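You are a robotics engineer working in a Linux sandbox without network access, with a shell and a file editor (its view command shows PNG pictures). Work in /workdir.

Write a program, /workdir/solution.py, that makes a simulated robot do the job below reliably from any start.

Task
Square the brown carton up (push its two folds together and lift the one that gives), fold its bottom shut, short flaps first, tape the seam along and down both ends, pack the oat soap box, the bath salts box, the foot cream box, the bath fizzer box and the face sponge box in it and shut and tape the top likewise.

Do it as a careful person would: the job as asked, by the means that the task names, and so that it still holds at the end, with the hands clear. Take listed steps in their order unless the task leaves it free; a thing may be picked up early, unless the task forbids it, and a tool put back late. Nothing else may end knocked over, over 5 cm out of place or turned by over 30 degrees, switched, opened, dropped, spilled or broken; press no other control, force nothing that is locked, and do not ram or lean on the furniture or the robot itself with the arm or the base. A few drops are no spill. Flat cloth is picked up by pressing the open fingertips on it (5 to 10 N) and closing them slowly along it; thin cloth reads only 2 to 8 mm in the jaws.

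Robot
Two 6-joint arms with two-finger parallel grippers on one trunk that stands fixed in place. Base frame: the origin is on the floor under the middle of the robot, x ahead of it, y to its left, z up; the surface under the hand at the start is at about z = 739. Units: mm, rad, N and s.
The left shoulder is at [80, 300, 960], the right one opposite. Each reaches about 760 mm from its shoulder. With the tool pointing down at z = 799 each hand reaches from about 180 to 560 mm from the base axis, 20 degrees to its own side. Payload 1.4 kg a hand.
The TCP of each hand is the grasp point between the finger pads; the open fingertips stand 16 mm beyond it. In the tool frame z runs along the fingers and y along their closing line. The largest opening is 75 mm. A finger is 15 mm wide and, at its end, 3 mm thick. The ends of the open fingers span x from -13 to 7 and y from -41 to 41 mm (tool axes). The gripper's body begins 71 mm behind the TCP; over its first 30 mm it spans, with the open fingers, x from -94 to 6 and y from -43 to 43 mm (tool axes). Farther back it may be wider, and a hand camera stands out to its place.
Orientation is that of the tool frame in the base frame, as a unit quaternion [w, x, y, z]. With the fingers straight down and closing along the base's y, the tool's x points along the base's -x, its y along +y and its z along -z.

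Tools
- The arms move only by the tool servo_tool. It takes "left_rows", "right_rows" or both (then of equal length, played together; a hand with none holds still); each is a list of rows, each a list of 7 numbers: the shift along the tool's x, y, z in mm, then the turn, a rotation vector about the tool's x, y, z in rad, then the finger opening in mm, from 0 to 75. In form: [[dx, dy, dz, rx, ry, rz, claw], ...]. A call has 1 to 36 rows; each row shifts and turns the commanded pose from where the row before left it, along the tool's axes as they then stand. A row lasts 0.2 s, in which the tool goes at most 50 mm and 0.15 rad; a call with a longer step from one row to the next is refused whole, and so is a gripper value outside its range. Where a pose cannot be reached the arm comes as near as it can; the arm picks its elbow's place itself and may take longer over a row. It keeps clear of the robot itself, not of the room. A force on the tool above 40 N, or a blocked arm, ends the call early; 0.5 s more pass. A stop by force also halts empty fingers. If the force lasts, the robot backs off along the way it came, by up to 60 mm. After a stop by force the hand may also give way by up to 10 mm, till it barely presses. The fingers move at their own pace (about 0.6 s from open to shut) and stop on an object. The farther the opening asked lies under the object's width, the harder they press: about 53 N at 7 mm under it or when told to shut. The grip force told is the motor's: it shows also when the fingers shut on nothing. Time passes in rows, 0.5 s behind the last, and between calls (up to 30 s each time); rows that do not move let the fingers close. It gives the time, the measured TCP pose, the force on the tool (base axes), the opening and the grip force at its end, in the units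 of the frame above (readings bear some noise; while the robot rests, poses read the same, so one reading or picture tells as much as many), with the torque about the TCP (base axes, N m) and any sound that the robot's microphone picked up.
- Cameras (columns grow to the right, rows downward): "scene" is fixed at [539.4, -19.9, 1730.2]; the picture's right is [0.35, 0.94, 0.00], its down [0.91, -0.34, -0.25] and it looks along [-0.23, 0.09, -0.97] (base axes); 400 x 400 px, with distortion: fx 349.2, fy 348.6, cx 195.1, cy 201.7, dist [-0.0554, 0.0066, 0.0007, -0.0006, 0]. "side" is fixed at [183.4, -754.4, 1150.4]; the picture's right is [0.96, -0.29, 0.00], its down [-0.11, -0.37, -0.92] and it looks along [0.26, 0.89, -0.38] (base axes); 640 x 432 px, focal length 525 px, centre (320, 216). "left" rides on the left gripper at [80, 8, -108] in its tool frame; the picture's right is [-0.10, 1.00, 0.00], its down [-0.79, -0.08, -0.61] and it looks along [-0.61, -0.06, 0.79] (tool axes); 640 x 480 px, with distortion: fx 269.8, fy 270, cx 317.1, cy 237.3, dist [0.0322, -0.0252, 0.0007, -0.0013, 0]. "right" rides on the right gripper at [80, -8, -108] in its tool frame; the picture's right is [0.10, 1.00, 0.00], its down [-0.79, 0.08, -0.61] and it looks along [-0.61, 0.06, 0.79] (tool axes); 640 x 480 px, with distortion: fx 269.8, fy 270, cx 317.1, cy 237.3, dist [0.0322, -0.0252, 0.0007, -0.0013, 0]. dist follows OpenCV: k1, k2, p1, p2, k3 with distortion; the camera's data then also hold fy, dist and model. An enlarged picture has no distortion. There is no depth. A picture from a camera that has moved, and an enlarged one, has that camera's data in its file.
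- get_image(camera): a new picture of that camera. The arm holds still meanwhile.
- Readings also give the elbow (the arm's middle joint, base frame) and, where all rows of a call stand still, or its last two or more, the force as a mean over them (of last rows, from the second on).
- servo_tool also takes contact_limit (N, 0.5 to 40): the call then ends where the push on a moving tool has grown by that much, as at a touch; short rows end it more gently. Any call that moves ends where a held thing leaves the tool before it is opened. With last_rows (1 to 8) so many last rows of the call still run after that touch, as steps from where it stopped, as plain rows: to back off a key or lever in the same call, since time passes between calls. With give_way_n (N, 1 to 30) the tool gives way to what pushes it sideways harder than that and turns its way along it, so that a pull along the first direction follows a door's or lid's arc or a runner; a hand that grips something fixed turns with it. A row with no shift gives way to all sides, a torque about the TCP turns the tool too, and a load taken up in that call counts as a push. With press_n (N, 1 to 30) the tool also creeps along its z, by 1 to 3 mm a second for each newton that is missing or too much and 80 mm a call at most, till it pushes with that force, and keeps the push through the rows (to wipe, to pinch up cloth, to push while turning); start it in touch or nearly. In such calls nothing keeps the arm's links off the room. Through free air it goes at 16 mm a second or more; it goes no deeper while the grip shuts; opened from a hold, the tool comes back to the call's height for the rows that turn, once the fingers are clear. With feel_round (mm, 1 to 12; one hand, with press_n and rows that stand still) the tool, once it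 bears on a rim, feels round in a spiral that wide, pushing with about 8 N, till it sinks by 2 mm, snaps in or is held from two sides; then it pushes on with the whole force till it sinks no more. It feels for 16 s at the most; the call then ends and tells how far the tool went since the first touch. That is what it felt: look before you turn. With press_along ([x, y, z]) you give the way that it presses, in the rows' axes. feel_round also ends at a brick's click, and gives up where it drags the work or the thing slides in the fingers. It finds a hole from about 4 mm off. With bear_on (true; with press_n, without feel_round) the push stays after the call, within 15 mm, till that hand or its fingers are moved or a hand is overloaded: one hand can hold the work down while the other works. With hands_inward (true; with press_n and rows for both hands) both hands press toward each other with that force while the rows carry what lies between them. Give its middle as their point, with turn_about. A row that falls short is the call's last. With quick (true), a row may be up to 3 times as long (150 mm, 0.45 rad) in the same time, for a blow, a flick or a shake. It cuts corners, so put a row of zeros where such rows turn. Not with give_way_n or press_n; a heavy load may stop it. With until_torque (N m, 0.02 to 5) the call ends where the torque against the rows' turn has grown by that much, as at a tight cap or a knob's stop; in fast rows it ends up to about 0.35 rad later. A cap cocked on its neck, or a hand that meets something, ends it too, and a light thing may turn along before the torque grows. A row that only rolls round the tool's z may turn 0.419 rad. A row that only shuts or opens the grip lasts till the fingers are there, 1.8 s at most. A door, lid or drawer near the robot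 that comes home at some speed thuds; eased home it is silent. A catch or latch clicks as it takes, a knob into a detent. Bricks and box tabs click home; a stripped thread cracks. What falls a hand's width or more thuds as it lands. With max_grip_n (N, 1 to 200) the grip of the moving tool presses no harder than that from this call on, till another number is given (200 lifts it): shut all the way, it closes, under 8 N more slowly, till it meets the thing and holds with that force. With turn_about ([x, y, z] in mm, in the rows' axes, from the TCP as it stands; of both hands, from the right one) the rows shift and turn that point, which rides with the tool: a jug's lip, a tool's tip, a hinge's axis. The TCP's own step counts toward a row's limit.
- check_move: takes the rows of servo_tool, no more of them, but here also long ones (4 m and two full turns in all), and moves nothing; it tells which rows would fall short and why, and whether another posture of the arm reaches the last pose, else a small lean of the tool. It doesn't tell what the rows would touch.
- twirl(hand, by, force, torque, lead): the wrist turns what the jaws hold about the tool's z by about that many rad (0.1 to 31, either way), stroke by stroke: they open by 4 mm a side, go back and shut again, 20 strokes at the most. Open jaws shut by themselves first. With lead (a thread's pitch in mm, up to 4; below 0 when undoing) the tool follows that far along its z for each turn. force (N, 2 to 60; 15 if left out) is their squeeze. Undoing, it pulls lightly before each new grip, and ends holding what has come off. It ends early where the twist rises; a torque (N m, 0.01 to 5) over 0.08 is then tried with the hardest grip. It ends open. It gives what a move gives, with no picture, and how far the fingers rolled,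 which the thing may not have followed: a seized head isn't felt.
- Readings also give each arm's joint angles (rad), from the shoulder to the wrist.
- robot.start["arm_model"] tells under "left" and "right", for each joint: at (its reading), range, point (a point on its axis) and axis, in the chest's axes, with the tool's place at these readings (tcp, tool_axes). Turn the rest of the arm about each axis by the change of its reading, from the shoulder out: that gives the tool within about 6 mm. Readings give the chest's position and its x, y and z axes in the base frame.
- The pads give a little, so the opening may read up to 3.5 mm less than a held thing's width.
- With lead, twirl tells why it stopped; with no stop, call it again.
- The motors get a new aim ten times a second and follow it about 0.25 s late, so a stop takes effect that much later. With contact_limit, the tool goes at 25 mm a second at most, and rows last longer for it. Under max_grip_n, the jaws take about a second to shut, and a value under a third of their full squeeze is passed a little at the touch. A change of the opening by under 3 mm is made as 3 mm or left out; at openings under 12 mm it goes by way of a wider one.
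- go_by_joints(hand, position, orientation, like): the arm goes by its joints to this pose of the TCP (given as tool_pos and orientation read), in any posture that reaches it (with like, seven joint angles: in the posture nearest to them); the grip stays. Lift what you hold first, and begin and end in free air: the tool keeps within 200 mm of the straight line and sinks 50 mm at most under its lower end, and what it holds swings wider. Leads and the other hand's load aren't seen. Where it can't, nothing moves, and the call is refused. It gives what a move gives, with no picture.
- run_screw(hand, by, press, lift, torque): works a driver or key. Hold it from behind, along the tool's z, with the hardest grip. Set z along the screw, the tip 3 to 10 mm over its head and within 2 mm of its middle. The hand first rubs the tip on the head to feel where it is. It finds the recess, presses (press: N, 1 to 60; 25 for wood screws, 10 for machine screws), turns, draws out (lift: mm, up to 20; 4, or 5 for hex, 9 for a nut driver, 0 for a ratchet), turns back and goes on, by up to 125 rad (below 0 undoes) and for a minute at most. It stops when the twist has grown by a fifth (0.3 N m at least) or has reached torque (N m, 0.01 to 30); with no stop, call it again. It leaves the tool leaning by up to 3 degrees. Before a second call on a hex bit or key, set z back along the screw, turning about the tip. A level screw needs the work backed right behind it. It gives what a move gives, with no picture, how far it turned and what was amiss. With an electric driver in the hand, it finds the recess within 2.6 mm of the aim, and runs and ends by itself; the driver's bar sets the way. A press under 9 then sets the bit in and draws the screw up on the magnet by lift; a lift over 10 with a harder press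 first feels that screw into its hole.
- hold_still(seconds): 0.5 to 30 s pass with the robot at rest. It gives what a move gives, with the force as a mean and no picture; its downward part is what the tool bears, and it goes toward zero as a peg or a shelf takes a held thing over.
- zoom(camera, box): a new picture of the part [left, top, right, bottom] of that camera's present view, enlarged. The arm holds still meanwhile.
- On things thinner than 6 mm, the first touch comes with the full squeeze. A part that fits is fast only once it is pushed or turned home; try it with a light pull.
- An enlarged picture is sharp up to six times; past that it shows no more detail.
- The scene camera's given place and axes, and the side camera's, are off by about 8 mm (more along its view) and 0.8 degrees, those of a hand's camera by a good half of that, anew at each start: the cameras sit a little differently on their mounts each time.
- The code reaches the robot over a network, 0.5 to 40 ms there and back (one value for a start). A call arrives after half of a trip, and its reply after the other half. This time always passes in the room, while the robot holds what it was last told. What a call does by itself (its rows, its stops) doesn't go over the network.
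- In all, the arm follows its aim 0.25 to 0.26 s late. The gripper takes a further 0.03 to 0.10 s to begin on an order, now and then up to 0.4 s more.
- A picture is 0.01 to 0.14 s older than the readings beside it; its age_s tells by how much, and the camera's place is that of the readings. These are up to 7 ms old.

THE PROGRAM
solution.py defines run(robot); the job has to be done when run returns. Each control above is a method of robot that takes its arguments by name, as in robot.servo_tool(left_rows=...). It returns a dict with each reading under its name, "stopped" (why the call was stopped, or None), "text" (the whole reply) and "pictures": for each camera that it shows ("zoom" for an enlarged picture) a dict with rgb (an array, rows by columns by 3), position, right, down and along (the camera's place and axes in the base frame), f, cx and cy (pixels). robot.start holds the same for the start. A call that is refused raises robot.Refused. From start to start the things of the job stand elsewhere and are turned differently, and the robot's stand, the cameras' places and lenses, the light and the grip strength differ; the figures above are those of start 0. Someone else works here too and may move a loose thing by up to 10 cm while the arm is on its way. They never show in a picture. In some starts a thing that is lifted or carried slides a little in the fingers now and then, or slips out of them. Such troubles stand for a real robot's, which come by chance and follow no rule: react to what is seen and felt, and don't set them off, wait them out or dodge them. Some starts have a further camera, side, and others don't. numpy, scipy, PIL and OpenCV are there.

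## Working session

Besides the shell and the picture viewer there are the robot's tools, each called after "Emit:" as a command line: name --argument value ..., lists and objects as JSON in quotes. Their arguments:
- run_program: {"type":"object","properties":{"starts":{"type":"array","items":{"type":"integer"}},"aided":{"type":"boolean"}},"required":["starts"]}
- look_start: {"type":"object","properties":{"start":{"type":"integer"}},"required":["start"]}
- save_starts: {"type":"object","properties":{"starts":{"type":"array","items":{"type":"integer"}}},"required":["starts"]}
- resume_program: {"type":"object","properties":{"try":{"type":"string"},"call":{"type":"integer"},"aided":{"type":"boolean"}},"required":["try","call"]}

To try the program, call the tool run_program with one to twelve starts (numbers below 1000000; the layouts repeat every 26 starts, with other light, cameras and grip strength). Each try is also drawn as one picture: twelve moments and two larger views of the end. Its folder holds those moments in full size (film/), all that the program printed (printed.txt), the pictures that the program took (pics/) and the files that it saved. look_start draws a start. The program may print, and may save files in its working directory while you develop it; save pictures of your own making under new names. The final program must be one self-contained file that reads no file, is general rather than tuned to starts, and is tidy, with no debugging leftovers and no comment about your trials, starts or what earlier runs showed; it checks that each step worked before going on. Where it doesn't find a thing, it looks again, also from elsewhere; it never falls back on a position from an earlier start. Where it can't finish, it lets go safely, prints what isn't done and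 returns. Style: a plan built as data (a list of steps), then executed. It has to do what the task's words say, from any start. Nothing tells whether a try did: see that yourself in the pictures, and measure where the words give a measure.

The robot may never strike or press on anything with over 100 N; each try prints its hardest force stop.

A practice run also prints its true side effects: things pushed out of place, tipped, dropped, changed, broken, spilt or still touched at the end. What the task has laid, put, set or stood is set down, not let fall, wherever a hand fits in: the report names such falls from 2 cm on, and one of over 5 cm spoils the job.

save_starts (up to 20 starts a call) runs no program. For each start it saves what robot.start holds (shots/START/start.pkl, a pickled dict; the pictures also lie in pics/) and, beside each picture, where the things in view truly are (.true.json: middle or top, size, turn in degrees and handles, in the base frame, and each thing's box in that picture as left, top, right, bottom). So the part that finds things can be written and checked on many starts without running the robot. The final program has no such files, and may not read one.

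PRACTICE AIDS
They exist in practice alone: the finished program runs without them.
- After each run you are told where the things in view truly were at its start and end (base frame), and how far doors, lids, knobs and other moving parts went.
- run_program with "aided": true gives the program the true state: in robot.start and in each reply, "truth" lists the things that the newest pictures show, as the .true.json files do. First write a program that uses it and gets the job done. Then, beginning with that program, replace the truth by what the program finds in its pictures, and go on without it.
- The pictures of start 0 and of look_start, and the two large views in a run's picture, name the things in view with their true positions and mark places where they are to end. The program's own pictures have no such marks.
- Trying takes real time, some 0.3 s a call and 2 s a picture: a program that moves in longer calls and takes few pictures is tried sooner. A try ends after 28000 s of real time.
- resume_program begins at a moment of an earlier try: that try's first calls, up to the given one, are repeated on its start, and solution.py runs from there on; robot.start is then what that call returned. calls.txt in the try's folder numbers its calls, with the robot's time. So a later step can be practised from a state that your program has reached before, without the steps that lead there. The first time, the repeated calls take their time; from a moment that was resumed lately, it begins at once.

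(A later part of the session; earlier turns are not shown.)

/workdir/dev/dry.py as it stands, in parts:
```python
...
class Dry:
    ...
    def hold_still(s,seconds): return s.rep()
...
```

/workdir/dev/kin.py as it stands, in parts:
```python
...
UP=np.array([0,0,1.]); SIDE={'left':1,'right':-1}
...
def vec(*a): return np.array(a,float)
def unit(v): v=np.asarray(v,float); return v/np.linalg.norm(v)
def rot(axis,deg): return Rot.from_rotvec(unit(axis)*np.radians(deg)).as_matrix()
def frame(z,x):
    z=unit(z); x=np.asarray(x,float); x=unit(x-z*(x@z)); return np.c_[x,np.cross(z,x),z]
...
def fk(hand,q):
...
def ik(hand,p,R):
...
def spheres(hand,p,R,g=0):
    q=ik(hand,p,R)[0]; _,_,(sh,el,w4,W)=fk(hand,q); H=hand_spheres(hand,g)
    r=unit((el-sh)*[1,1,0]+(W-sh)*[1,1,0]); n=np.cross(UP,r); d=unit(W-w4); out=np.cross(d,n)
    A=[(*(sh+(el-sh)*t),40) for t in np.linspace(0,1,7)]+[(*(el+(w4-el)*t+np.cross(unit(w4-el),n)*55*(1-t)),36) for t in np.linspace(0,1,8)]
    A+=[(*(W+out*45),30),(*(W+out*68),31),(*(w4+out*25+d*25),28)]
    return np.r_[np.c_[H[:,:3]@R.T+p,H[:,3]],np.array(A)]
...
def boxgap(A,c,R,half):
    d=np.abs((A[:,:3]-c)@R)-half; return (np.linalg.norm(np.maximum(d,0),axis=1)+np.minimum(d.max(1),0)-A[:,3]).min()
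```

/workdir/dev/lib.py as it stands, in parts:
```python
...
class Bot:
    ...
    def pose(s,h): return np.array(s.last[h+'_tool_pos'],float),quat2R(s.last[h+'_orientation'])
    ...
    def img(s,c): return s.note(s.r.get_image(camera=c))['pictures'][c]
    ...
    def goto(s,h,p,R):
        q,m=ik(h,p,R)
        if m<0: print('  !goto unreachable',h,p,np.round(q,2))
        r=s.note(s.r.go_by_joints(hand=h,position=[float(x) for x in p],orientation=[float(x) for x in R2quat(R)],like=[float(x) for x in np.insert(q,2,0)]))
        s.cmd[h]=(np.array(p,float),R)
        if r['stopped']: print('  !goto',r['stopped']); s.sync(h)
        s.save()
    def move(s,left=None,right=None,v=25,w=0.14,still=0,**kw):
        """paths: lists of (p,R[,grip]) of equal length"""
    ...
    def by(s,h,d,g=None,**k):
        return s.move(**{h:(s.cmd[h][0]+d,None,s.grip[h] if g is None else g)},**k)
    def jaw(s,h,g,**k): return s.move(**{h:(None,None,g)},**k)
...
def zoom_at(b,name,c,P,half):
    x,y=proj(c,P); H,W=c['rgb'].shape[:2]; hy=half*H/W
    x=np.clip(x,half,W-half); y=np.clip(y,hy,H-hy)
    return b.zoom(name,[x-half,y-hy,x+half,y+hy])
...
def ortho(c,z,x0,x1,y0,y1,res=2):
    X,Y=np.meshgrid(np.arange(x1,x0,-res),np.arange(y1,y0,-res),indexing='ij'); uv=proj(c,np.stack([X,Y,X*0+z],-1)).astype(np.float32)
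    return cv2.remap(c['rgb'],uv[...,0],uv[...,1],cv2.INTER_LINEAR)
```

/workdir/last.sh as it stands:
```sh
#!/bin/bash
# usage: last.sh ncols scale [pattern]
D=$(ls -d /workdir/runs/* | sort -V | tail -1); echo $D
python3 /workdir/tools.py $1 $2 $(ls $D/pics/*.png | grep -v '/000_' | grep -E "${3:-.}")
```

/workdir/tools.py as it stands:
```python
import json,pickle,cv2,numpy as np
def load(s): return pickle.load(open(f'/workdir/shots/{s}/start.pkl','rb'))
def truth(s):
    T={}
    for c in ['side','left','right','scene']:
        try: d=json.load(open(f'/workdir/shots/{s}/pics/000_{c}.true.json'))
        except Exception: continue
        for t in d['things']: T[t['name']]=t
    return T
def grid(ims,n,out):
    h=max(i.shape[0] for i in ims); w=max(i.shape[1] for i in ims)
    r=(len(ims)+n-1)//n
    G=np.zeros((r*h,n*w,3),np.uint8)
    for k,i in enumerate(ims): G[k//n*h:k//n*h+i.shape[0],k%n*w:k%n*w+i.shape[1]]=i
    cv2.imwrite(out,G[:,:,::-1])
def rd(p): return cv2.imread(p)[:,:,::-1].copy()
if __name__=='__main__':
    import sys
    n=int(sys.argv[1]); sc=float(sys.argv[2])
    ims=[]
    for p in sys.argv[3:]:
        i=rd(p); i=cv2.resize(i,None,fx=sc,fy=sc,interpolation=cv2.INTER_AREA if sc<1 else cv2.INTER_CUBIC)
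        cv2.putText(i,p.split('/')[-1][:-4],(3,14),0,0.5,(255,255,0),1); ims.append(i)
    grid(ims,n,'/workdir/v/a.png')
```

View /workdir/start0/pics/000_side.png

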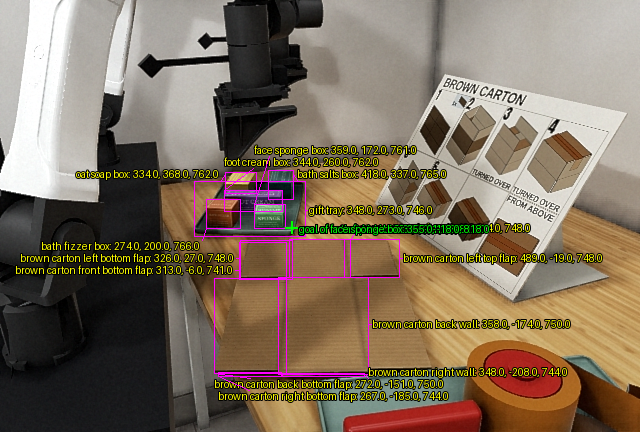

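```bash
cd /workdir && python3 -c "
import tools,json
for k,t in tools.truth(0).items(): print(json.dumps(t))
for s in range(26):
    T=tools.truth(s); g=T.get('red tape gun'); c=T.get('brown carton'); tr=T.get('tape tray'); gt=T.get('gift tray')
    f=lambda t: (t['centre'],t['yaw']) if t else None
    print(s,'side' in tools.load(s)['pictures'],'gun',f(g),'tray',f(tr),'cart',f(c),'gift',f(gt))
"
```

```text
{"name": "brown carton", "centre": [398.0, -30.0, 741.0], "size": [220.0, 101.0, 4.0], "yaw": -106.0, "tilt": 0, "foot_top_z": [739.0, 743.0]}
{"name": "oat soap box", "centre": [334.0, 368.0, 762.0], "size": [82.0, 52.0, 32.0], "yaw": -111.0, "tilt": 0, "foot_top_z": [746.0, 778.0], "box": [275, 168, 295, 188]}
{"name": "brown carton inside", "top": [355.0, -18.0, 818.0], "size": [208.0, 138.0], "yaw": -106.0}
{"name": "bath salts box", "centre": [418.0, 337.0, 765.0], "size": [90.0, 50.0, 38.0], "yaw": -106.0, "tilt": 0, "foot_top_z": [746.0, 784.0], "box": [275, 198, 312, 219]}
{"name": "foot cream box", "centre": [344.0, 260.0, 762.0], "size": [115.0, 36.0, 32.0], "yaw": 163.0, "tilt": 0, "foot_top_z": [746.0, 778.0], "box": [249, 173, 268, 216]}
{"name": "bath fizzer box", "centre": [274.0, 200.0, 766.0], "size": [50.0, 50.0, 40.0], "yaw": 157.0, "tilt": 0, "foot_top_z": [746.0, 786.0], "box": [220, 169, 239, 190]}
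{"name": "face sponge box", "centre": [359.0, 172.0, 761.0], "size": [55.0, 45.0, 30.0], "yaw": 166.0, "tilt": 0, "foot_top_z": [746.0, 776.0], "box": [223, 198, 242, 222]}
{"name": "gift tray", "centre": [348.0, 273.0, 746.0], "size": [190.0, 280.0, 13.0], "yaw": 161.0, "tilt": 0, "foot_top_z": [739.0, 752.0], "box": [212, 164, 313, 229]}
{"name": "brown carton left bottom flap", "centre": [326.0, 27.0, 748.0], "handles": [[291.0, 11.0, 748.0]], "moves": "turns", "axis": [-0.27, -0.96, 0.03], "pivot": [363.0, 16.0, 748.0], "now": 0.0, "shut_open": [90.0, 0.0], "box": [154, 203, 206, 234]}
{"name": "brown carton front bottom flap", "centre": [313.0, -6.0, 741.0], "handles": [[293.0, 36.0, 741.0]], "moves": "turns", "axis": [0.27, 0.96, 0.0], "pivot": [349.0, -16.0, 741.0], "now": 0.0, "shut_open": [90.0, 0.0], "box": [153, 203, 204, 233]}
{"name": "brown carton back bottom flap", "centre": [272.0, -151.0, 750.0], "handles": [[234.0, -177.0, 750.0]], "moves": "turns", "axis": [-0.27, -0.96, 0.0], "pivot": [309.0, -161.0, 750.0], "now": 0.0, "shut_open": [90.0, 0.0], "box": [78, 209, 154, 241]}
{"name": "brown carton left wall", "centre": [408.0, 4.0, 748.0], "moves": "turns", "axis": [-0.96, 0.27, 0.0], "pivot": [387.0, -68.0, 748.0], "now": 2.0, "shut_open": [90.0, 0.0], "box": [155, 228, 212, 267]}
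{"name": "brown carton right bottom flap", "centre": [267.0, -185.0, 744.0], "handles": [[244.0, -154.0, 743.0]], "moves": "turns", "axis": [0.27, 0.96, -0.03], "pivot": [303.0, -196.0, 744.0], "now": -0.0, "shut_open": [90.0, 0.0]}
{"name": "brown carton back wall", "centre": [358.0, -174.0, 750.0], "moves": "turns", "axis": [-0.96, 0.27, 0.0], "pivot": [328.0, -280.0, 748.0], "now": 178.0, "shut_open": [90.0, 0.0], "box": [77, 232, 158, 278]}
{"name": "brown carton right wall", "centre": [348.0, -208.0, 744.0], "moves": "turns", "axis": [-0.96, 0.27, 0.0], "pivot": [369.0, -136.0, 743.0], "now": 2.0, "shut_open": [90.0, 0.0]}
{"name": "brown carton left top flap", "centre": [489.0, -19.0, 748.0], "handles": [[518.0, -27.0, 748.0]], "moves": "turns", "axis": [0.27, 0.96, -0.03], "pivot": [453.0, -9.0, 748.0], "now": 0.0, "shut_open": [90.0, 0.0], "box": [159, 262, 213, 296]}
0 True gun None tray None cart ([398.0, -30.0, 741.0], -106.0) gift ([348.0, 273.0, 746.0], 161.0)
1 True gun None tray None cart ([496.0, -67.0, 732.0], -114.0) gift None
2 True gun None tray None cart None gift ([464.0, 221.0, 739.0], -177.0)
3 True gun None tray None cart ([472.0, -103.0, 747.0], -79.0) gift ([478.0, 189.0, 752.0], 178.0)
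4 True gun None tray None cart ([420.0, -104.0, 738.0], -93.0) gift None
5 True gun None tray None cart ([472.0, 63.0, 737.0], -86.0) gift ([529.0, 374.0, 741.0], 41.0)
6 True gun None tray None cart ([359.0, -161.0, 743.0], -129.0) gift None
7 True gun None tray None cart ([414.0, 0.0, 737.0], -120.0) gift ([513.0, 310.0, 742.0], -154.0)
8 True gun None tray None cart ([470.0, 48.0, 734.0], -81.0) gift ([414.0, 333.0, 739.0], -102.0)
9 True gun None tray None cart None gift ([583.0, 95.0, 753.0], -45.0)
10 True gun None tray None cart ([402.0, 141.0, 750.0], -28.0) gift ([271.0, 495.0, 754.0], 59.0)
11 True gun None tray None cart ([415.0, -155.0, 746.0], -114.0) gift None
12 True gun None tray None cart ([422.0, -18.0, 740.0], -105.0) gift ([400.0, 290.0, 745.0], -2.0)
13 True gun None tray None cart ([474.0, 43.0, 745.0], -93.0) gift ([419.0, 373.0, 749.0], -60.0)
14 True gun None tray None cart ([392.0, -91.0, 745.0], -93.0) gift ([419.0, 192.0, 750.0], -74.0)
15 True gun None tray None cart ([437.0, -17.0, 740.0], -82.0) gift ([397.0, 274.0, 744.0], -154.0)
16 True gun None tray None cart None gift ([500.0, 319.0, 749.0], -23.0)
17 True gun None tray None cart ([501.0, 172.0, 735.0], -55.0) gift ([372.0, 372.0, 740.0], 122.0)
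18 True gun None tray None cart ([442.0, -48.0, 744.0], -83.0) gift ([446.0, 287.0, 749.0], 122.0)
19 True gun None tray None cart ([419.0, 148.0, 742.0], -47.0) gift ([251.0, 428.0, 746.0], -141.0)
20 True gun None tray None cart None gift ([491.0, 166.0, 752.0], -74.0)
21 True gun None tray None cart ([403.0, -55.0, 749.0], -81.0) gift ([491.0, 244.0, 753.0], 24.0)
22 True gun None tray None cart None gift ([505.0, 219.0, 744.0], -160.0)
23 True gun None tray None cart ([461.0, 232.0, 732.0], -47.0) gift ([311.0, 443.0, 737.0], -65.0)
24 True gun None tray None cart ([451.0, -9.0, 740.0], -79.0) gift ([556.0, 349.0, 745.0], -168.0)
25 True gun None tray None cart ([454.0, -90.0, 745.0], -91.0) gift None
```

```bash
cd /workdir && cat >> dev/lib.py <<'EOF'
def lookpose(h,target,eye):
    cam=frame([-0.61,0.06*-SIDE[h],0.79],[0.1*-SIDE[h],1,0]); d=unit(target-eye); best=None
    x0=np.cross(d,UP); x0=unit(x0) if np.linalg.norm(x0)>.05 else vec(0,-1,0)
    for a in range(-180,180,10):
        R=frame(d,rot(d,a)@x0)@cam.T; p=eye-R@vec(80,8*SIDE[h],-108); m=ik(h,p,R)[1]
        if m<.08: continue
        S=spheres(h,p,R,75)
        if (S[:,2]-S[:,3]).min()<815 or boxgap(S,vec(60,0,862),np.eye(3),vec(120,415,31))<10: continue
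        if best is None or abs(a)<best[0]: best=(abs(a),p,R)
    return best and best[1:]
def look(b,h,target,eye):
    w=lookpose(h,target,eye)
    if w is None: print('no view',eye); return None
    b.goto(h,*w); return b.img(h)
EOF
cat > solution.py <<'EOF'
import sys; sys.path.insert(0,'/workdir/dev')
from lib import *
def run(robot):
    b=Bot(robot); h='right'
    g={'centre':[466,-403,775],'yaw':-7}
    G=rot(UP,g['yaw']); c=np.array(g['centre']); P=lambda *a:c+G@a
    for t,e,zs in [((20,0,0),(0,0,230),[((115,-20,0),110),((-70,0,0),130)]),((110,-20,0),(90,-20,190),[((125,-30,0),80)]),((130,-30,0),(40,160,150),[((115,-30,0),90)]),((130,-30,0),(30,-190,150),[((115,-30,0),90),((-40,0,0),160)])]:
        im=look(b,h,P(*t),P(*e))
        if im:
            for z,hw in zs: zoom_at(b,h,im,P(*z),hw)
    print(b.T.get('red tape gun'),b.T.get('tape tray'),list(b.T))
EOF
python3 dev/dry.py 0
```

```text
None None ['brown carton', 'oat soap box', 'inside', 'bath salts box', 'foot cream box', 'bath fizzer box', 'face sponge box', 'gift tray', 'left bottom flap', 'front bottom flap', 'back bottom flap', 'left wall', 'right bottom flap', 'back wall', 'right wall', 'left top flap']
dry ok
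```

Emit:
run_program --starts '[0]' --aided true

```text
start 0: the program ran to its end; ended at 6 s after 14 calls; force stops 0; side effects: none; picture: runs/019_start0/film.png
truly, at the start (base frame, mm): brown carton middle [398.0, -30.0, 741.0], turned -106.0 degrees; oat soap box middle [334.0, 368.0, 762.0], turned -111.0 degrees; brown carton inside top [355.0, -18.0, 818.0], turned -106.0 degrees; bath salts box middle [418.0, 337.0, 765.0], turned -106.0 degrees; foot cream box middle [344.0, 260.0, 762.0], turned 163.0 degrees; bath fizzer box middle [274.0, 200.0, 766.0], turned 157.0 degrees; face sponge box middle [359.0, 172.0, 761.0], turned 166.0 degrees; gift tray middle [348.0, 273.0, 746.0], turned 161.0 degrees; brown carton left bottom flap middle [326.0, 27.0, 748.0], turned to 0.0 degrees (shut 90.0, open 0.0); brown carton front bottom flap middle [313.0, -6.0, 741.0], turned to 0.0 degrees (shut 90.0, open 0.0); brown carton back bottom flap middle [272.0, -151.0, 750.0], turned to 0.0 degrees (shut 90.0, open 0.0); brown carton left wall middle [408.0, 4.0, 748.0], turned to 2.0 degrees (shut 90.0, open 0.0); brown carton right bottom flap middle [267.0, -185.0, 744.0], turned to -0.0 degrees (shut 90.0, open 0.0); brown carton back wall middle [358.0, -174.0, 750.0], turned to 178.0 degrees (shut 90.0, open 0.0); brown carton right wall middle [348.0, -208.0, 744.0], turned to 2.0 degrees (shut 90.0, open 0.0); brown carton left top flap middle [489.0, -19.0, 748.0], turned to 0.0 degrees (shut 90.0, open 0.0)
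truly, at the end (base frame, mm): brown carton middle [398.0, -30.0, 741.0], turned -106.0 degrees; oat soap box middle [334.0, 368.0, 762.0], turned -111.0 degrees; brown carton inside top [355.0, -18.0, 818.0], turned -106.0 degrees; bath salts box middle [418.0, 337.0, 765.0], turned -106.0 degrees; foot cream box middle [344.0, 260.0, 762.0], turned 163.0 degrees; bath fizzer box middle [274.0, 200.0, 766.0], turned 157.0 degrees; face sponge box middle [359.0, 172.0, 761.0], turned 166.0 degrees; red tape gun middle [467.0, -400.0, 775.0], turned -2.0 degrees; tape tray middle [466.0, -402.0, 746.0], turned -99.0 degrees; gift tray middle [348.0, 273.0, 746.0], turned 161.0 degrees; brown carton right top flap middle [430.0, -231.0, 744.0], turned to -0.0 degrees (shut 90.0, open 0.0); brown carton back top flap middle [444.0, -198.0, 750.0], turned to 0.0 degrees (shut 90.0, open 0.0); brown carton left bottom flap middle [326.0, 27.0, 748.0], turned to 0.0 degrees (shut 90.0, open 0.0); brown carton left wall middle [408.0, 4.0, 748.0], turned to 2.0 degrees (shut 90.0, open 0.0); brown carton right wall middle [348.0, -208.0, 744.0], turned to 2.0 degrees (shut 90.0, open 0.0); brown carton front bottom flap middle [313.0, -6.0, 741.0], turned to 0.0 degrees (shut 90.0, open 0.0)
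truly, parts that move: brown carton left bottom flap turns from 90 (shut) to 0 (open) degrees: 0 at the start, 0 to 0 on the way, 0 at the end; brown carton front bottom flap turns from 90 (shut) to 0 (open) degrees: 0 at the start, 0 to 0 on the way, 0 at the end; brown carton back bottom flap turns from 90 (shut) to 0 (open) degrees: 0 at the start, 0 to 0 on the way, 0 at the end; brown carton left wall turns from 90 (shut) to 0 (open) degrees: 2 at the start, 2 to 2 on the way, 2 at the end; brown carton right bottom flap turns from 90 (shut) to 0 (open) degrees: -0 at the start, -0 to -0 on the way, -0 at the end; brown carton back wall turns from 90 (shut) to 0 (open) degrees: 178 at the start, 178 to 178 on the way, 178 at the end; brown carton right wall turns from 90 (shut) to 0 (open) degrees: 2 at the start, 2 to 2 on the way, 2 at the end; brown carton left top flap turns from 90 (shut) to 0 (open) degrees: 0 at the start, 0 to 0 on the way, 0 at the end
{'name': 'red tape gun', 'centre': [467.0, -400.0, 775.0], 'size': [307.0, 125.0, 58.0], 'yaw': -2.0, 'tilt': 0, 'foot_top_z': [746.0, 804.0], 'handles': [[373.0, -413.0, 775.0]]} {'name': 'tape tray', 'centre': [466.0, -402.0, 746.0], 'size': [170.0, 335.0, 13.0], 'yaw': -99.0, 'tilt': 0, 'foot_top_z': [739.0, 752.0]} ['brown carton', 'oat soap box', 'inside', 'bath salts box', 'foot cream box', 'bath fizzer box', 'face sponge box', 'red tape gun', 'tape tray', 'gift tray', 'right top flap', 'back top flap', 'left bottom flap', 'left wall', 'right wall', 'front bottom flap']
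```

```bash
cd /workdir && ./last.sh 3 0.9
```

```text
/workdir/runs/019_start0
```

View /workdir/v/a.png

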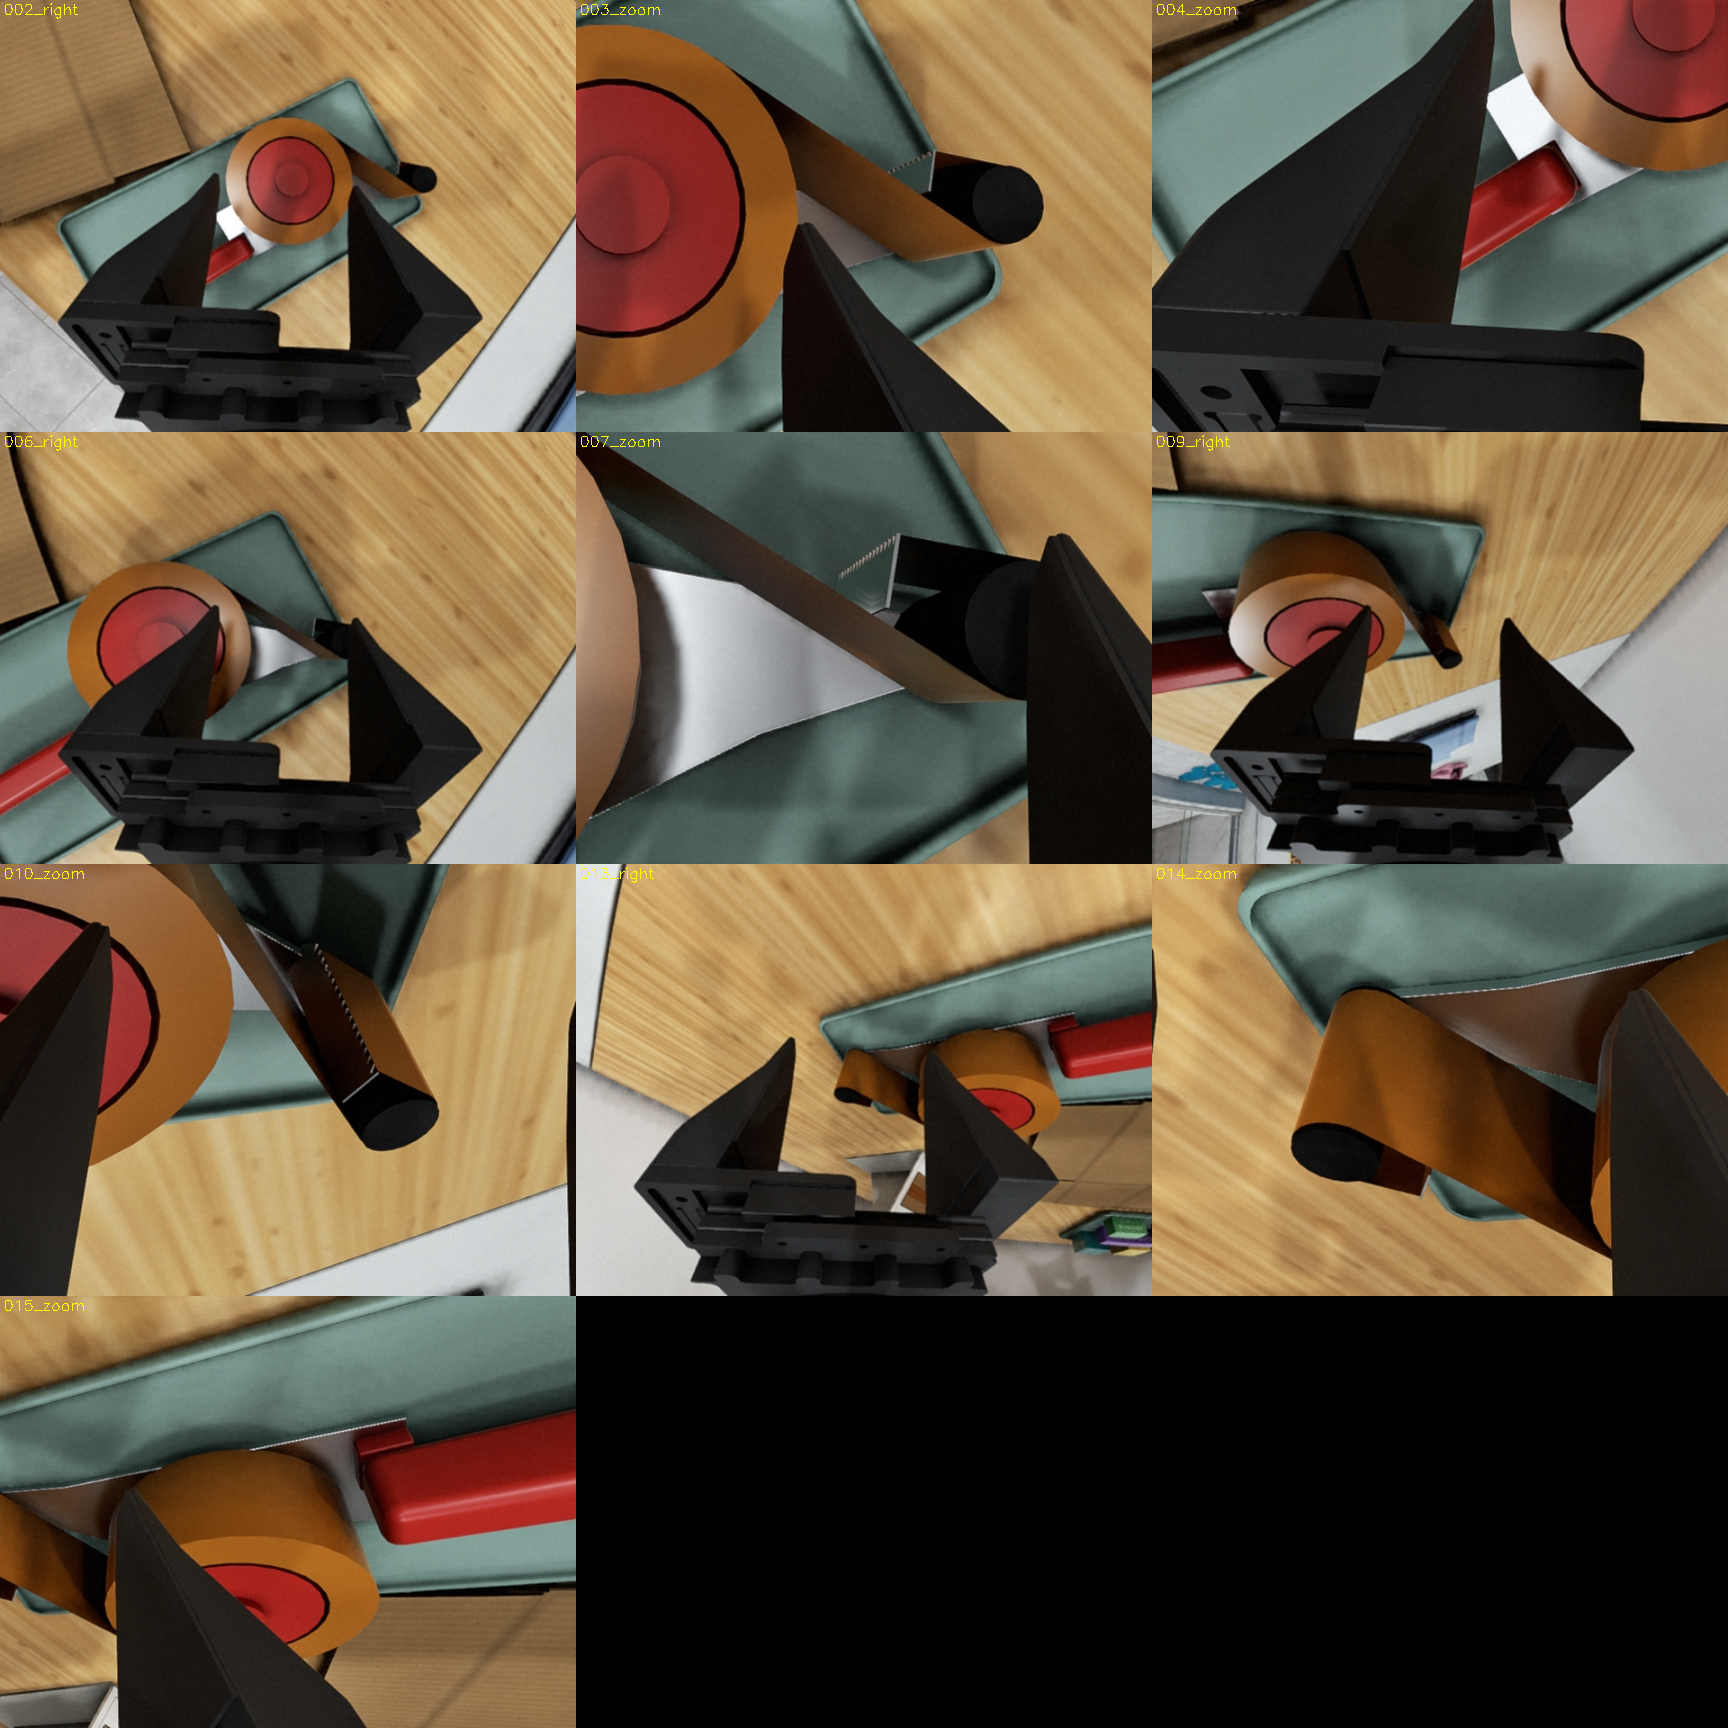

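```bash
cd /workdir && cat >> tools.py <<'EOF'
EOF
cat runs/019_start0/pics/002_right.json; echo; cat > dev/pic.py <<'EOF'
import sys,json; sys.path.insert(0,'/workdir'); sys.path.insert(0,'/workdir/dev')
from lib import *
import tools
def pic(path):
    d=json.load(open(path[:-4]+'.json')); c={k:(np.array(v,float) if isinstance(v,list) else v) for k,v in d.items()}; c['rgb']=tools.rd(path); return c
EOF
python3 -c "
import sys; sys.path.insert(0,'dev')
from pic import *
c=pic('runs/019_start0/pics/002_right.png'); print({k:v for k,v in c.items() if k!='rgb'})
"
```

```text
{"position": [466.9, -402.6, 1004.0], "right": [0.7945, -0.6015, 0.0835], "down": [-0.6003, -0.7987, -0.0411], "along": [0.0914, -0.0174, -0.9957], "f": 269.8, "cx": 317.1, "cy": 237.3, "fy": 270.0, "dist": [0.0322, -0.0252, 0.0007, -0.0013, 0], "model": "radial", "age_s": 0.037}
{'position': array([ 466.9, -402.6, 1004. ]), 'right': array([ 0.8, -0.6,  0.1]), 'down': array([-0.6, -0.8, -0. ]), 'along': array([ 0.1, -0. , -1. ]), 'f': 269.8, 'cx': 317.1, 'cy': 237.3, 'fy': 270.0, 'dist': array([ 0., -0.,  0., -0.,  0.]), 'model': 'radial', 'age_s': 0.037}
```

```bash
cd /workdir && python3 -c "
import sys; sys.path.insert(0,'dev')
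from pic import *
ims=[]
for n,z,b,res in [('002_right',801,(280,680,-520,-280),.5),('003_zoom',801,(500,660,-490,-394),.2)]:
    c=pic('runs/019_start0/pics/%s.png'%n); im=ortho(c,z,*b,res=res); im=np.clip((im/255.)**.6*255,0,255).astype(np.uint8)
    st=20 if res>.3 else 10
    for x in range(b[0],b[1],st): cv2.line(im,(0,int((b[1]-x)/res)),(im.shape[1],int((b[1]-x)/res)),(0,255,255),1); cv2.putText(im,str(x),(0,int((b[1]-x)/res)),0,.4,(0,0,255))
    for y in range(b[2],b[3],st): cv2.line(im,(int((b[3]-y)/res),0),(int((b[3]-y)/res),im.shape[0]),(0,255,255),1); cv2.putText(im,str(y),(int((b[3]-y)/res),10),0,.35,(0,0,255))
    ims.append(im)
tools.grid(ims,2,'v/a.png')
"
```

```text
(no output)
```

View /workdir/v/a.png

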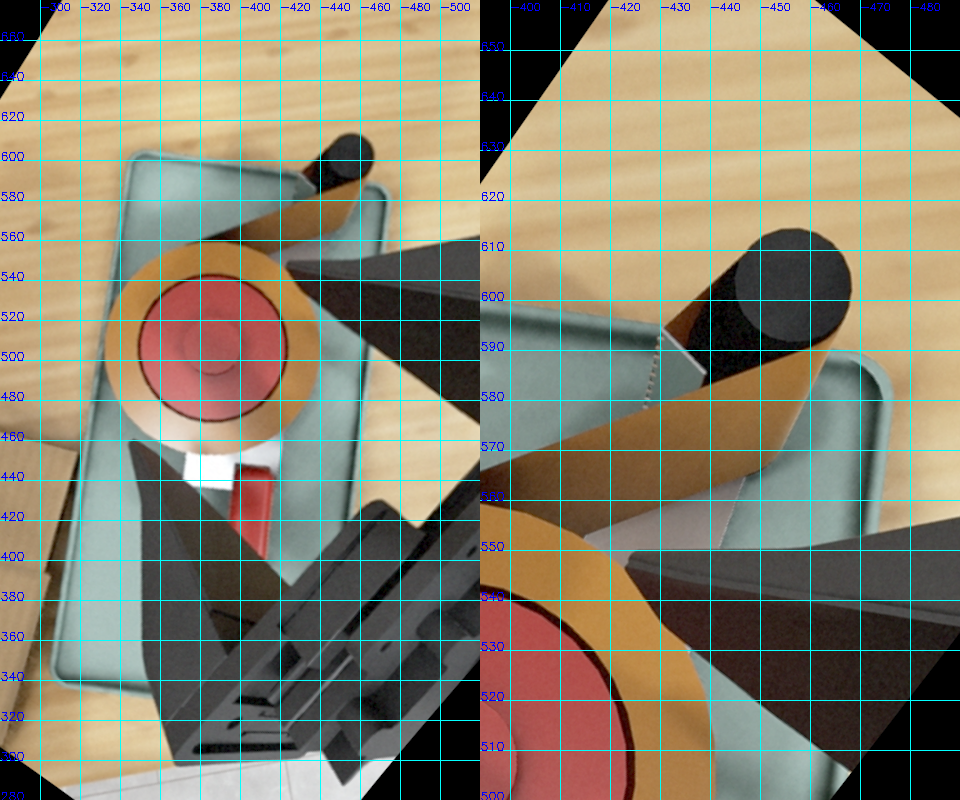

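```bash
cd /workdir
cat > dev/gun.py <<'EOF'
from kin import *
def gunR(X,lam):
    l=np.radians(lam); x=-X*np.sin(l)-UP*np.cos(l); y=-X*np.cos(l)+UP*np.sin(l); return np.c_[x,y,np.cross(x,y)]
def grasp(s,L,flip=1,dz=0):
    l=np.radians(L); return vec(-s,46,dz),frame([np.sin(l),0,-np.cos(l)],[-flip*np.cos(l),0,-flip*np.sin(l)])
def hand(g,p,R): return p+R@g[0],R@g[1]
EOF
cat > /tmp/s1.py <<'EOF'
import sys; sys.path.insert(0,'/workdir/dev')
from gun import *
import itertools
top=740+104
def best(g,p,X,lams):
    return max((ik('right',*hand(g,p,gunR(X,l)))[1],l) for l in lams)
for flip in (1,-1):
  for L in (-30,0,25,50):
    res=[]
    g=grasp(195,L,flip)
    for a in range(0,360,15):
        X=rot(UP,a)@vec(1,0,0); b=(-9,)
        for cx in range(300,561,65):
            for cy in range(-250,251,100):
                c=vec(cx,cy,top)
                m1=best(g,c-122*X-45*UP,X,(-20,0,12))
                if m1[0]<b[0]: continue
                m2=best(g,c+122*X-50*UP,X,(58,75)); m3=best(g,c-115*X+10*UP,X,(-20,0,15,30)); m4=best(g,c+122*X-50*UP,X,(40,))
                m=min(m1[0],m2[0],m3[0],m4[0])
                if m>b[0]: b=(round(m,2),a,cx,cy,m1[1],m2[1])
        if b[0]>0: res.append(b)
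    print(flip,L,[tuple(map(float,r)) for r in res])
EOF
time python3 /tmp/s1.py
```

```text
1 -30 []
1 0 []
1 25 [(0.04, 165.0, 430.0, -250.0, 12.0, 75.0), (0.06, 180.0, 365.0, -150.0, 12.0, 75.0), (0.19, 210.0, 300.0, -50.0, 12.0, 75.0)]
1 50 [(0.01, 150.0, 300.0, -250.0, 0.0, 58.0), (0.08, 165.0, 430.0, -250.0, 12.0, 75.0), (0.02, 180.0, 430.0, -250.0, 12.0, 75.0), (0.11, 195.0, 365.0, -150.0, 12.0, 75.0), (0.19, 210.0, 300.0, -50.0, 12.0, 75.0)]
-1 -30 [(0.18, 135.0, 560.0, 150.0, -20.0, 58.0), (0.18, 150.0, 430.0, 250.0, -20.0, 75.0)]
-1 0 [(0.04, 45.0, 430.0, -250.0, 12.0, 58.0), (0.11, 60.0, 430.0, -250.0, 12.0, 58.0), (0.35, 75.0, 495.0, -250.0, 12.0, 58.0), (0.53, 90.0, 560.0, -250.0, 12.0, 58.0), (0.53, 105.0, 560.0, -150.0, 0.0, 58.0), (0.53, 120.0, 560.0, -50.0, -20.0, 58.0), (0.54, 135.0, 560.0, 50.0, 12.0, 58.0), (0.51, 150.0, 300.0, 150.0, 0.0, 58.0), (0.54, 165.0, 300.0, 250.0, 12.0, 58.0), (0.3, 180.0, 300.0, 250.0, 12.0, 58.0), (0.11, 195.0, 300.0, 250.0, 12.0, 58.0)]
-1 25 [(0.31, 90.0, 495.0, -250.0, 0.0, 58.0), (0.55, 105.0, 560.0, -250.0, 12.0, 58.0), (0.68, 120.0, 560.0, -250.0, 12.0, 58.0), (0.64, 135.0, 495.0, -150.0, 12.0, 58.0), (0.66, 150.0, 430.0, 50.0, 12.0, 58.0), (0.64, 165.0, 365.0, 50.0, 12.0, 58.0), (0.57, 180.0, 300.0, 150.0, 12.0, 58.0), (0.24, 195.0, 300.0, 150.0, 12.0, 58.0)]
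-1 50 [(0.2, 105.0, 495.0, -250.0, 12.0, 58.0), (0.42, 120.0, 495.0, -250.0, 12.0, 58.0), (0.4, 135.0, 430.0, -250.0, 12.0, 58.0), (0.44, 150.0, 430.0, -150.0, 12.0, 58.0), (0.42, 165.0, 365.0, -50.0, 12.0, 58.0), (0.42, 180.0, 300.0, 50.0, 12.0, 58.0), (0.38, 195.0, 300.0, -50.0, 12.0, 58.0)]
real	0m3.082s
user	0m3.193s
sys	0m0.039s
```

```bash
cd /workdir && cat >> dev/lib.py <<'EOF'
def settle(b,h,wp,n=1,**k):
    b.move(**{h:wp},**k); p,R=(wp[-1] if isinstance(wp,list) else wp)[:2]
    for i in range(n):
        p1,R1=b.pose(h); b.move(**{h:(b.cmd[h][0]+p-p1,R@R1.T@b.cmd[h][1])})
def gunstr(b):
    g=b.T.get('red tape gun'); return g and (g['centre'],g['yaw'],g['tilt'],g.get('handles'),g['size'])
EOF
cat > solution.py <<'EOF'
import sys; sys.path.insert(0,'/workdir/dev')
from lib import *
from gun import *
def pick(b,g,p,R):
    h='right'; t,Q=hand(g,p,R)
    b.goto(h,t+UP*80,Q); settle(b,h,(t+UP*40,Q,60)); b.by(h,-UP*40,v=15); b.st('at',[h]); b.jaw(h,0); b.st('shut',[h]); print(b.last['right_grasp_force'])
    b.by(h,UP*60,v=15); b.r.hold_still(seconds=.5); b.img(h); b.st('up',[h]); print(b.last['right_ft_torque'],gunstr(b))
def run(robot):
    b=Bot(robot); h='right'
    R=rot(UP,-2); p=vec(373,-413,775)-R@vec(-237,46,0)
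    g=grasp(195,0,1); pick(b,g,p,R)
    R2=rot(UP,90); p2=vec(420,-330,777); t,Q=hand(g,p2,R2)
    settle(b,h,(t+UP*30,Q)); b.by(h,-UP*36,v=8); b.st('down',[h]); b.jaw(h,60); b.by(h,UP*110); b.img(h); print(gunstr(b))
    G=b.T.get('red tape gun')
    if G and not os.environ.get('DRY'): R2=rot(UP,G['yaw']); p2=np.array(G['handles'][0])-R2@vec(-237,46,0)
    g=grasp(195,22,-1); pick(b,g,p2,R2)
    b.by(h,UP*80)
    X=rot(UP,135)@vec(1,0,0)
    b.move(right=hand(g,vec(480,-190,830),gunR(X,40))); b.img(h); b.img('side'); b.img('scene'); b.st('air',[h]); print(b.last['right_ft_torque'],gunstr(b))
EOF
python3 dev/dry.py 0
```

```text
0.0
[0.01, 0.03, -0.03] None
  !unreachable right 12 [ 374. -525.  807.] [-0.52, 0.53, 1.87, 0.74, 1.57, -2.09] -0.03
  !unreachable right 0 [ 374. -525.  807.] [-0.52, 0.53, 1.87, 0.74, 1.57, -2.09] -0.03
  !unreachable right 0 [ 374. -525.  807.] [-0.52, 0.53, 1.87, 0.74, 1.57, -2.09] -0.03
  !unreachable right 0 [ 374. -525.  771.] [-0.52, 0.61, 1.91, 0.62, 1.57, -2.09] -0.03
  !unreachable right 0 [ 374. -525.  771.] [-0.52, 0.61, 1.91, 0.62, 1.57, -2.09] -0.03
None
0.0
[0.01, 0.03, -0.03] None
  !unreachable right 4 [ 374. -525.  917.] [-0.81, 0.88, 0.95, 1.6, 1.31, 0.73] -0.07
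  !unreachable right 0 [ 374. -525.  917.] [-0.81, 0.88, 0.95, 1.6, 1.31, 0.73] -0.07
[0.01, 0.03, -0.03] None
dry ok
```

```bash
cd /workdir && sed -i 's/R2=rot(UP,90); p2=vec(420,-330,777)/R2=rot(UP,78); p2=vec(470,-335,777)/; s/    b.by(h,UP\*80)/    b.by(h,vec(-30,60,50))/' solution.py && python3 dev/dry.py 0
```

```text
0.0
[0.01, 0.03, -0.03] None
None
0.0
[0.01, 0.03, -0.03] None
  !unreachable right 13 [ 391.  -261.2  959.1] [-0.35, -0.02, 2.37, 0.63, 0.4, -3.04] -0.98
[0.01, 0.03, -0.03] None
dry ok
```

```bash
cd /workdir && cat >> dev/lib.py <<'EOF'
def jpath(b,h,wp,lift=0,step=.25,start=None):
    q0=ik(h,*(start or b.cmd[h])[:2])[0]; q1=ik(h,*wp[:2])[0]; n=int(np.abs(q1-q0).max()/step)+1
    o=[]
    for k in range(1,n+1):
        p,R,_=fk(h,q0+(q1-q0)*k/n); o.append((p+UP*lift*np.sin(np.pi*k/n),R,*wp[2:]))
    return o
EOF
sed -i 's/b.move(right=hand(g,vec(480,-190,830),gunR(X,40)))/P=jpath(b,h,hand(g,vec(480,-190,830),gunR(X,40))); print([np.round(p-R@g[1].T@g[0]).tolist() for p,R in P]); b.move(right=P)/' solution.py && python3 dev/dry.py 0
```

```text
0.0
[0.01, 0.03, -0.03] None
None
0.0
[0.01, 0.03, -0.03] None
[[385.0, -218.0, 856.0], [338.0, -199.0, 814.0], [319.0, -208.0, 774.0], [333.0, -226.0, 747.0], [377.0, -235.0, 745.0], [432.0, -223.0, 773.0], [480.0, -190.0, 830.0]]
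[0.01, 0.03, -0.03] None
dry ok
```

```bash
cd /workdir && sed -i 's/gunR(X,40))); print(\[np.round(p-R@g\[1\].T@g\[0\]).tolist() for p,R in P\]);/gunR(X,40)),lift=100);/' solution.py && python3 dev/dry.py 0 && tail -2 solution.py
```

```text
0.0
[0.01, 0.03, -0.03] None
None
0.0
[0.01, 0.03, -0.03] None
[0.01, 0.03, -0.03] None
dry ok
    X=rot(UP,135)@vec(1,0,0)
    P=jpath(b,h,hand(g,vec(480,-190,830),gunR(X,40)),lift=100); b.move(right=P); b.img(h); b.img('side'); b.img('scene'); b.st('air',[h]); print(b.last['right_ft_torque'],gunstr(b))
```

Emit:
run_program --starts '[0]' --aided true

```text
start 0: the program ran to its end; ended at 31 s after 27 calls; force stops 0; side effects: parcel gun is still touched; picture: runs/020_start0/film.png
truly, at the start (base frame, mm): brown carton middle [398.0, -30.0, 741.0], turned -106.0 degrees; oat soap box middle [334.0, 368.0, 762.0], turned -111.0 degrees; brown carton inside top [355.0, -18.0, 818.0], turned -106.0 degrees; bath salts box middle [418.0, 337.0, 765.0], turned -106.0 degrees; foot cream box middle [344.0, 260.0, 762.0], turned 163.0 degrees; bath fizzer box middle [274.0, 200.0, 766.0], turned 157.0 degrees; face sponge box middle [359.0, 172.0, 761.0], turned 166.0 degrees; gift tray middle [348.0, 273.0, 746.0], turned 161.0 degrees; brown carton left bottom flap middle [326.0, 27.0, 748.0], turned to 0.0 degrees (shut 90.0, open 0.0); brown carton front bottom flap middle [313.0, -6.0, 741.0], turned to 0.0 degrees (shut 90.0, open 0.0); brown carton back bottom flap middle [272.0, -151.0, 750.0], turned to 0.0 degrees (shut 90.0, open 0.0); brown carton left wall middle [408.0, 4.0, 748.0], turned to 2.0 degrees (shut 90.0, open 0.0); brown carton right bottom flap middle [267.0, -185.0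, 744.0], turned to -0.0 degrees (shut 90.0, open 0.0); brown carton back wall middle [358.0, -174.0, 750.0], turned to 178.0 degrees (shut 90.0, open 0.0); brown carton right wall middle [348.0, -208.0, 744.0], turned to 2.0 degrees (shut 90.0, open 0.0); brown carton left top flap middle [489.0, -19.0, 748.0], turned to 0.0 degrees (shut 90.0, open 0.0)
truly, at the end (base frame, mm): brown carton middle [398.0, -30.0, 741.0], turned -106.0 degrees; oat soap box middle [334.0, 368.0, 762.0], turned -111.0 degrees; brown carton inside top [355.0, -18.0, 818.0], turned -106.0 degrees; bath salts box middle [418.0, 337.0, 765.0], turned -106.0 degrees; foot cream box middle [344.0, 260.0, 762.0], turned 163.0 degrees; bath fizzer box middle [274.0, 200.0, 766.0], turned 157.0 degrees; face sponge box middle [359.0, 172.0, 761.0], turned 166.0 degrees; red tape gun middle [424.0, -166.0, 945.0], turned -47.0 degrees; gift tray middle [348.0, 273.0, 746.0], turned 161.0 degrees; brown carton back wall middle [358.0, -174.0, 750.0], turned to 178.0 degrees (shut 90.0, open 0.0); brown carton back top flap middle [444.0, -198.0, 750.0], turned to 0.0 degrees (shut 90.0, open 0.0); brown carton right wall middle [348.0, -208.0, 744.0], turned to 2.0 degrees (shut 90.0, open 0.0); brown carton back bottom flap middle [272.0, -151.0, 750.0], turned to 0.0 degrees (shut 90.0, open 0.0); brown carton right top flap middle [430.0, -231.0, 744.0], turned to -0.0 degrees (shut 90.0, open 0.0); brown carton front top flap middle [484.0, -54.0, 741.0], turned to 0.0 degrees (shut 90.0, open 0.0); brown carton left wall middle [408.0, 4.0, 748.0], turned to 2.0 degrees (shut 90.0, open 0.0)
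truly, parts that move: brown carton left bottom flap turns from 90 (shut) to 0 (open) degrees: 0 at the start, 0 to 0 on the way, 0 at the end; brown carton front bottom flap turns from 90 (shut) to 0 (open) degrees: 0 at the start, 0 to 0 on the way, 0 at the end; brown carton back bottom flap turns from 90 (shut) to 0 (open) degrees: 0 at the start, 0 to 0 on the way, 0 at the end; brown carton left wall turns from 90 (shut) to 0 (open) degrees: 2 at the start, 2 to 2 on the way, 2 at the end; brown carton right bottom flap turns from 90 (shut) to 0 (open) degrees: -0 at the start, -0 to -0 on the way, -0 at the end; brown carton back wall turns from 90 (shut) to 0 (open) degrees: 178 at the start, 178 to 178 on the way, 178 at the end; brown carton right wall turns from 90 (shut) to 0 (open) degrees: 2 at the start, 2 to 2 on the way, 2 at the end; brown carton left top flap turns from 90 (shut) to 0 (open) degrees: 0 at the start, 0 to 0 on the way, 0 at the end
at R e[0 0 6] F[-1 -1  3] w60 c[398 -30 741] y-106 t0 kb0 rb0 kt0 rt0 kw178 rw2
shut R e[-2  0  5] F[0 1 2] w22 c[398 -30 741] y-106 t0 kb0 rb0 kt0 rt0 kw178 rw2
53.7
up R e[-11   1 -11] F[ 5 -1 -5] w22 c[398 -30 741] y-106 t0 kb0 rb0 kt0 rt0 kw178 rw2
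[-0.03, 0.34, -0.01] ([458.0, -400.0, 815.0], -3.0, 3, [[364.0, -412.0, 819.0]], [307.0, 125.0, 58.0])
down R e[-4  0  7] F[0 0 6] w22 c[398 -30 741] y-106 t0 lb0 rb0 kt0 rt0 kw178 rw2
([378.0, -467.0, 781.0], 76.0, 2, [[373.0, -561.0, 785.0]], [307.0, 125.0, 58.0])
at R e[ 1 -1  1] F[0 2 0] w60 c[398 -30 741] y-106 t0 lb0 rb0 kt0 rt0 kw178 rw2
shut R e[ 1 -1  1] F[ 0 -1  1] w22 c[398 -30 741] y-106 t0 lb0 rb0 kt0 rt0 kw178 rw2
53.2
up R e[  0  -8 -16] F[ 2 -2 -5] w22 c[398 -30 741] y-106 t0 lb0 kt0 rt0 kw178 lw2 rw2
[-0.37, -0.03, -0.01] ([376.0, -474.0, 818.0], 75.0, 6, [[369.0, -568.0, 828.0]], [307.0, 125.0, 58.0])
air R e[-15  -4 -37] F[ 2  1 -4] w22 c[398 -30 741] y-106 t0 kb0 kt0 ft0 rt0 kw178 lw2 rw2
[0.21, 0.25, 0.02] ([424.0, -166.0, 945.0], -47.0, 88, [[377.0, -117.0, 1011.0]], [307.0, 125.0, 58.0])
```

```bash
cd /workdir && ./last.sh 3 0.8; ls runs/020_start0/film; tail -8 runs/020_start0/calls.txt | cut -c1-100
```

```text
/workdir/runs/020_start0
00_0s.png
01_5s.png
02_5s.png
03_11s.png
04_17s.png
05_17s.png
06_22s.png
07_22s.png
08_31s.png
09_31s.png
10_31s.png
11_31s.png
20 22.4 s servo_tool
21 23.4 s hold_still
22 23.4 s get_image
23 24.7 s servo_tool
24 30.8 s servo_tool
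25 30.8 s get_image
26 30.8 s get_image
27 30.9 s get_image
```

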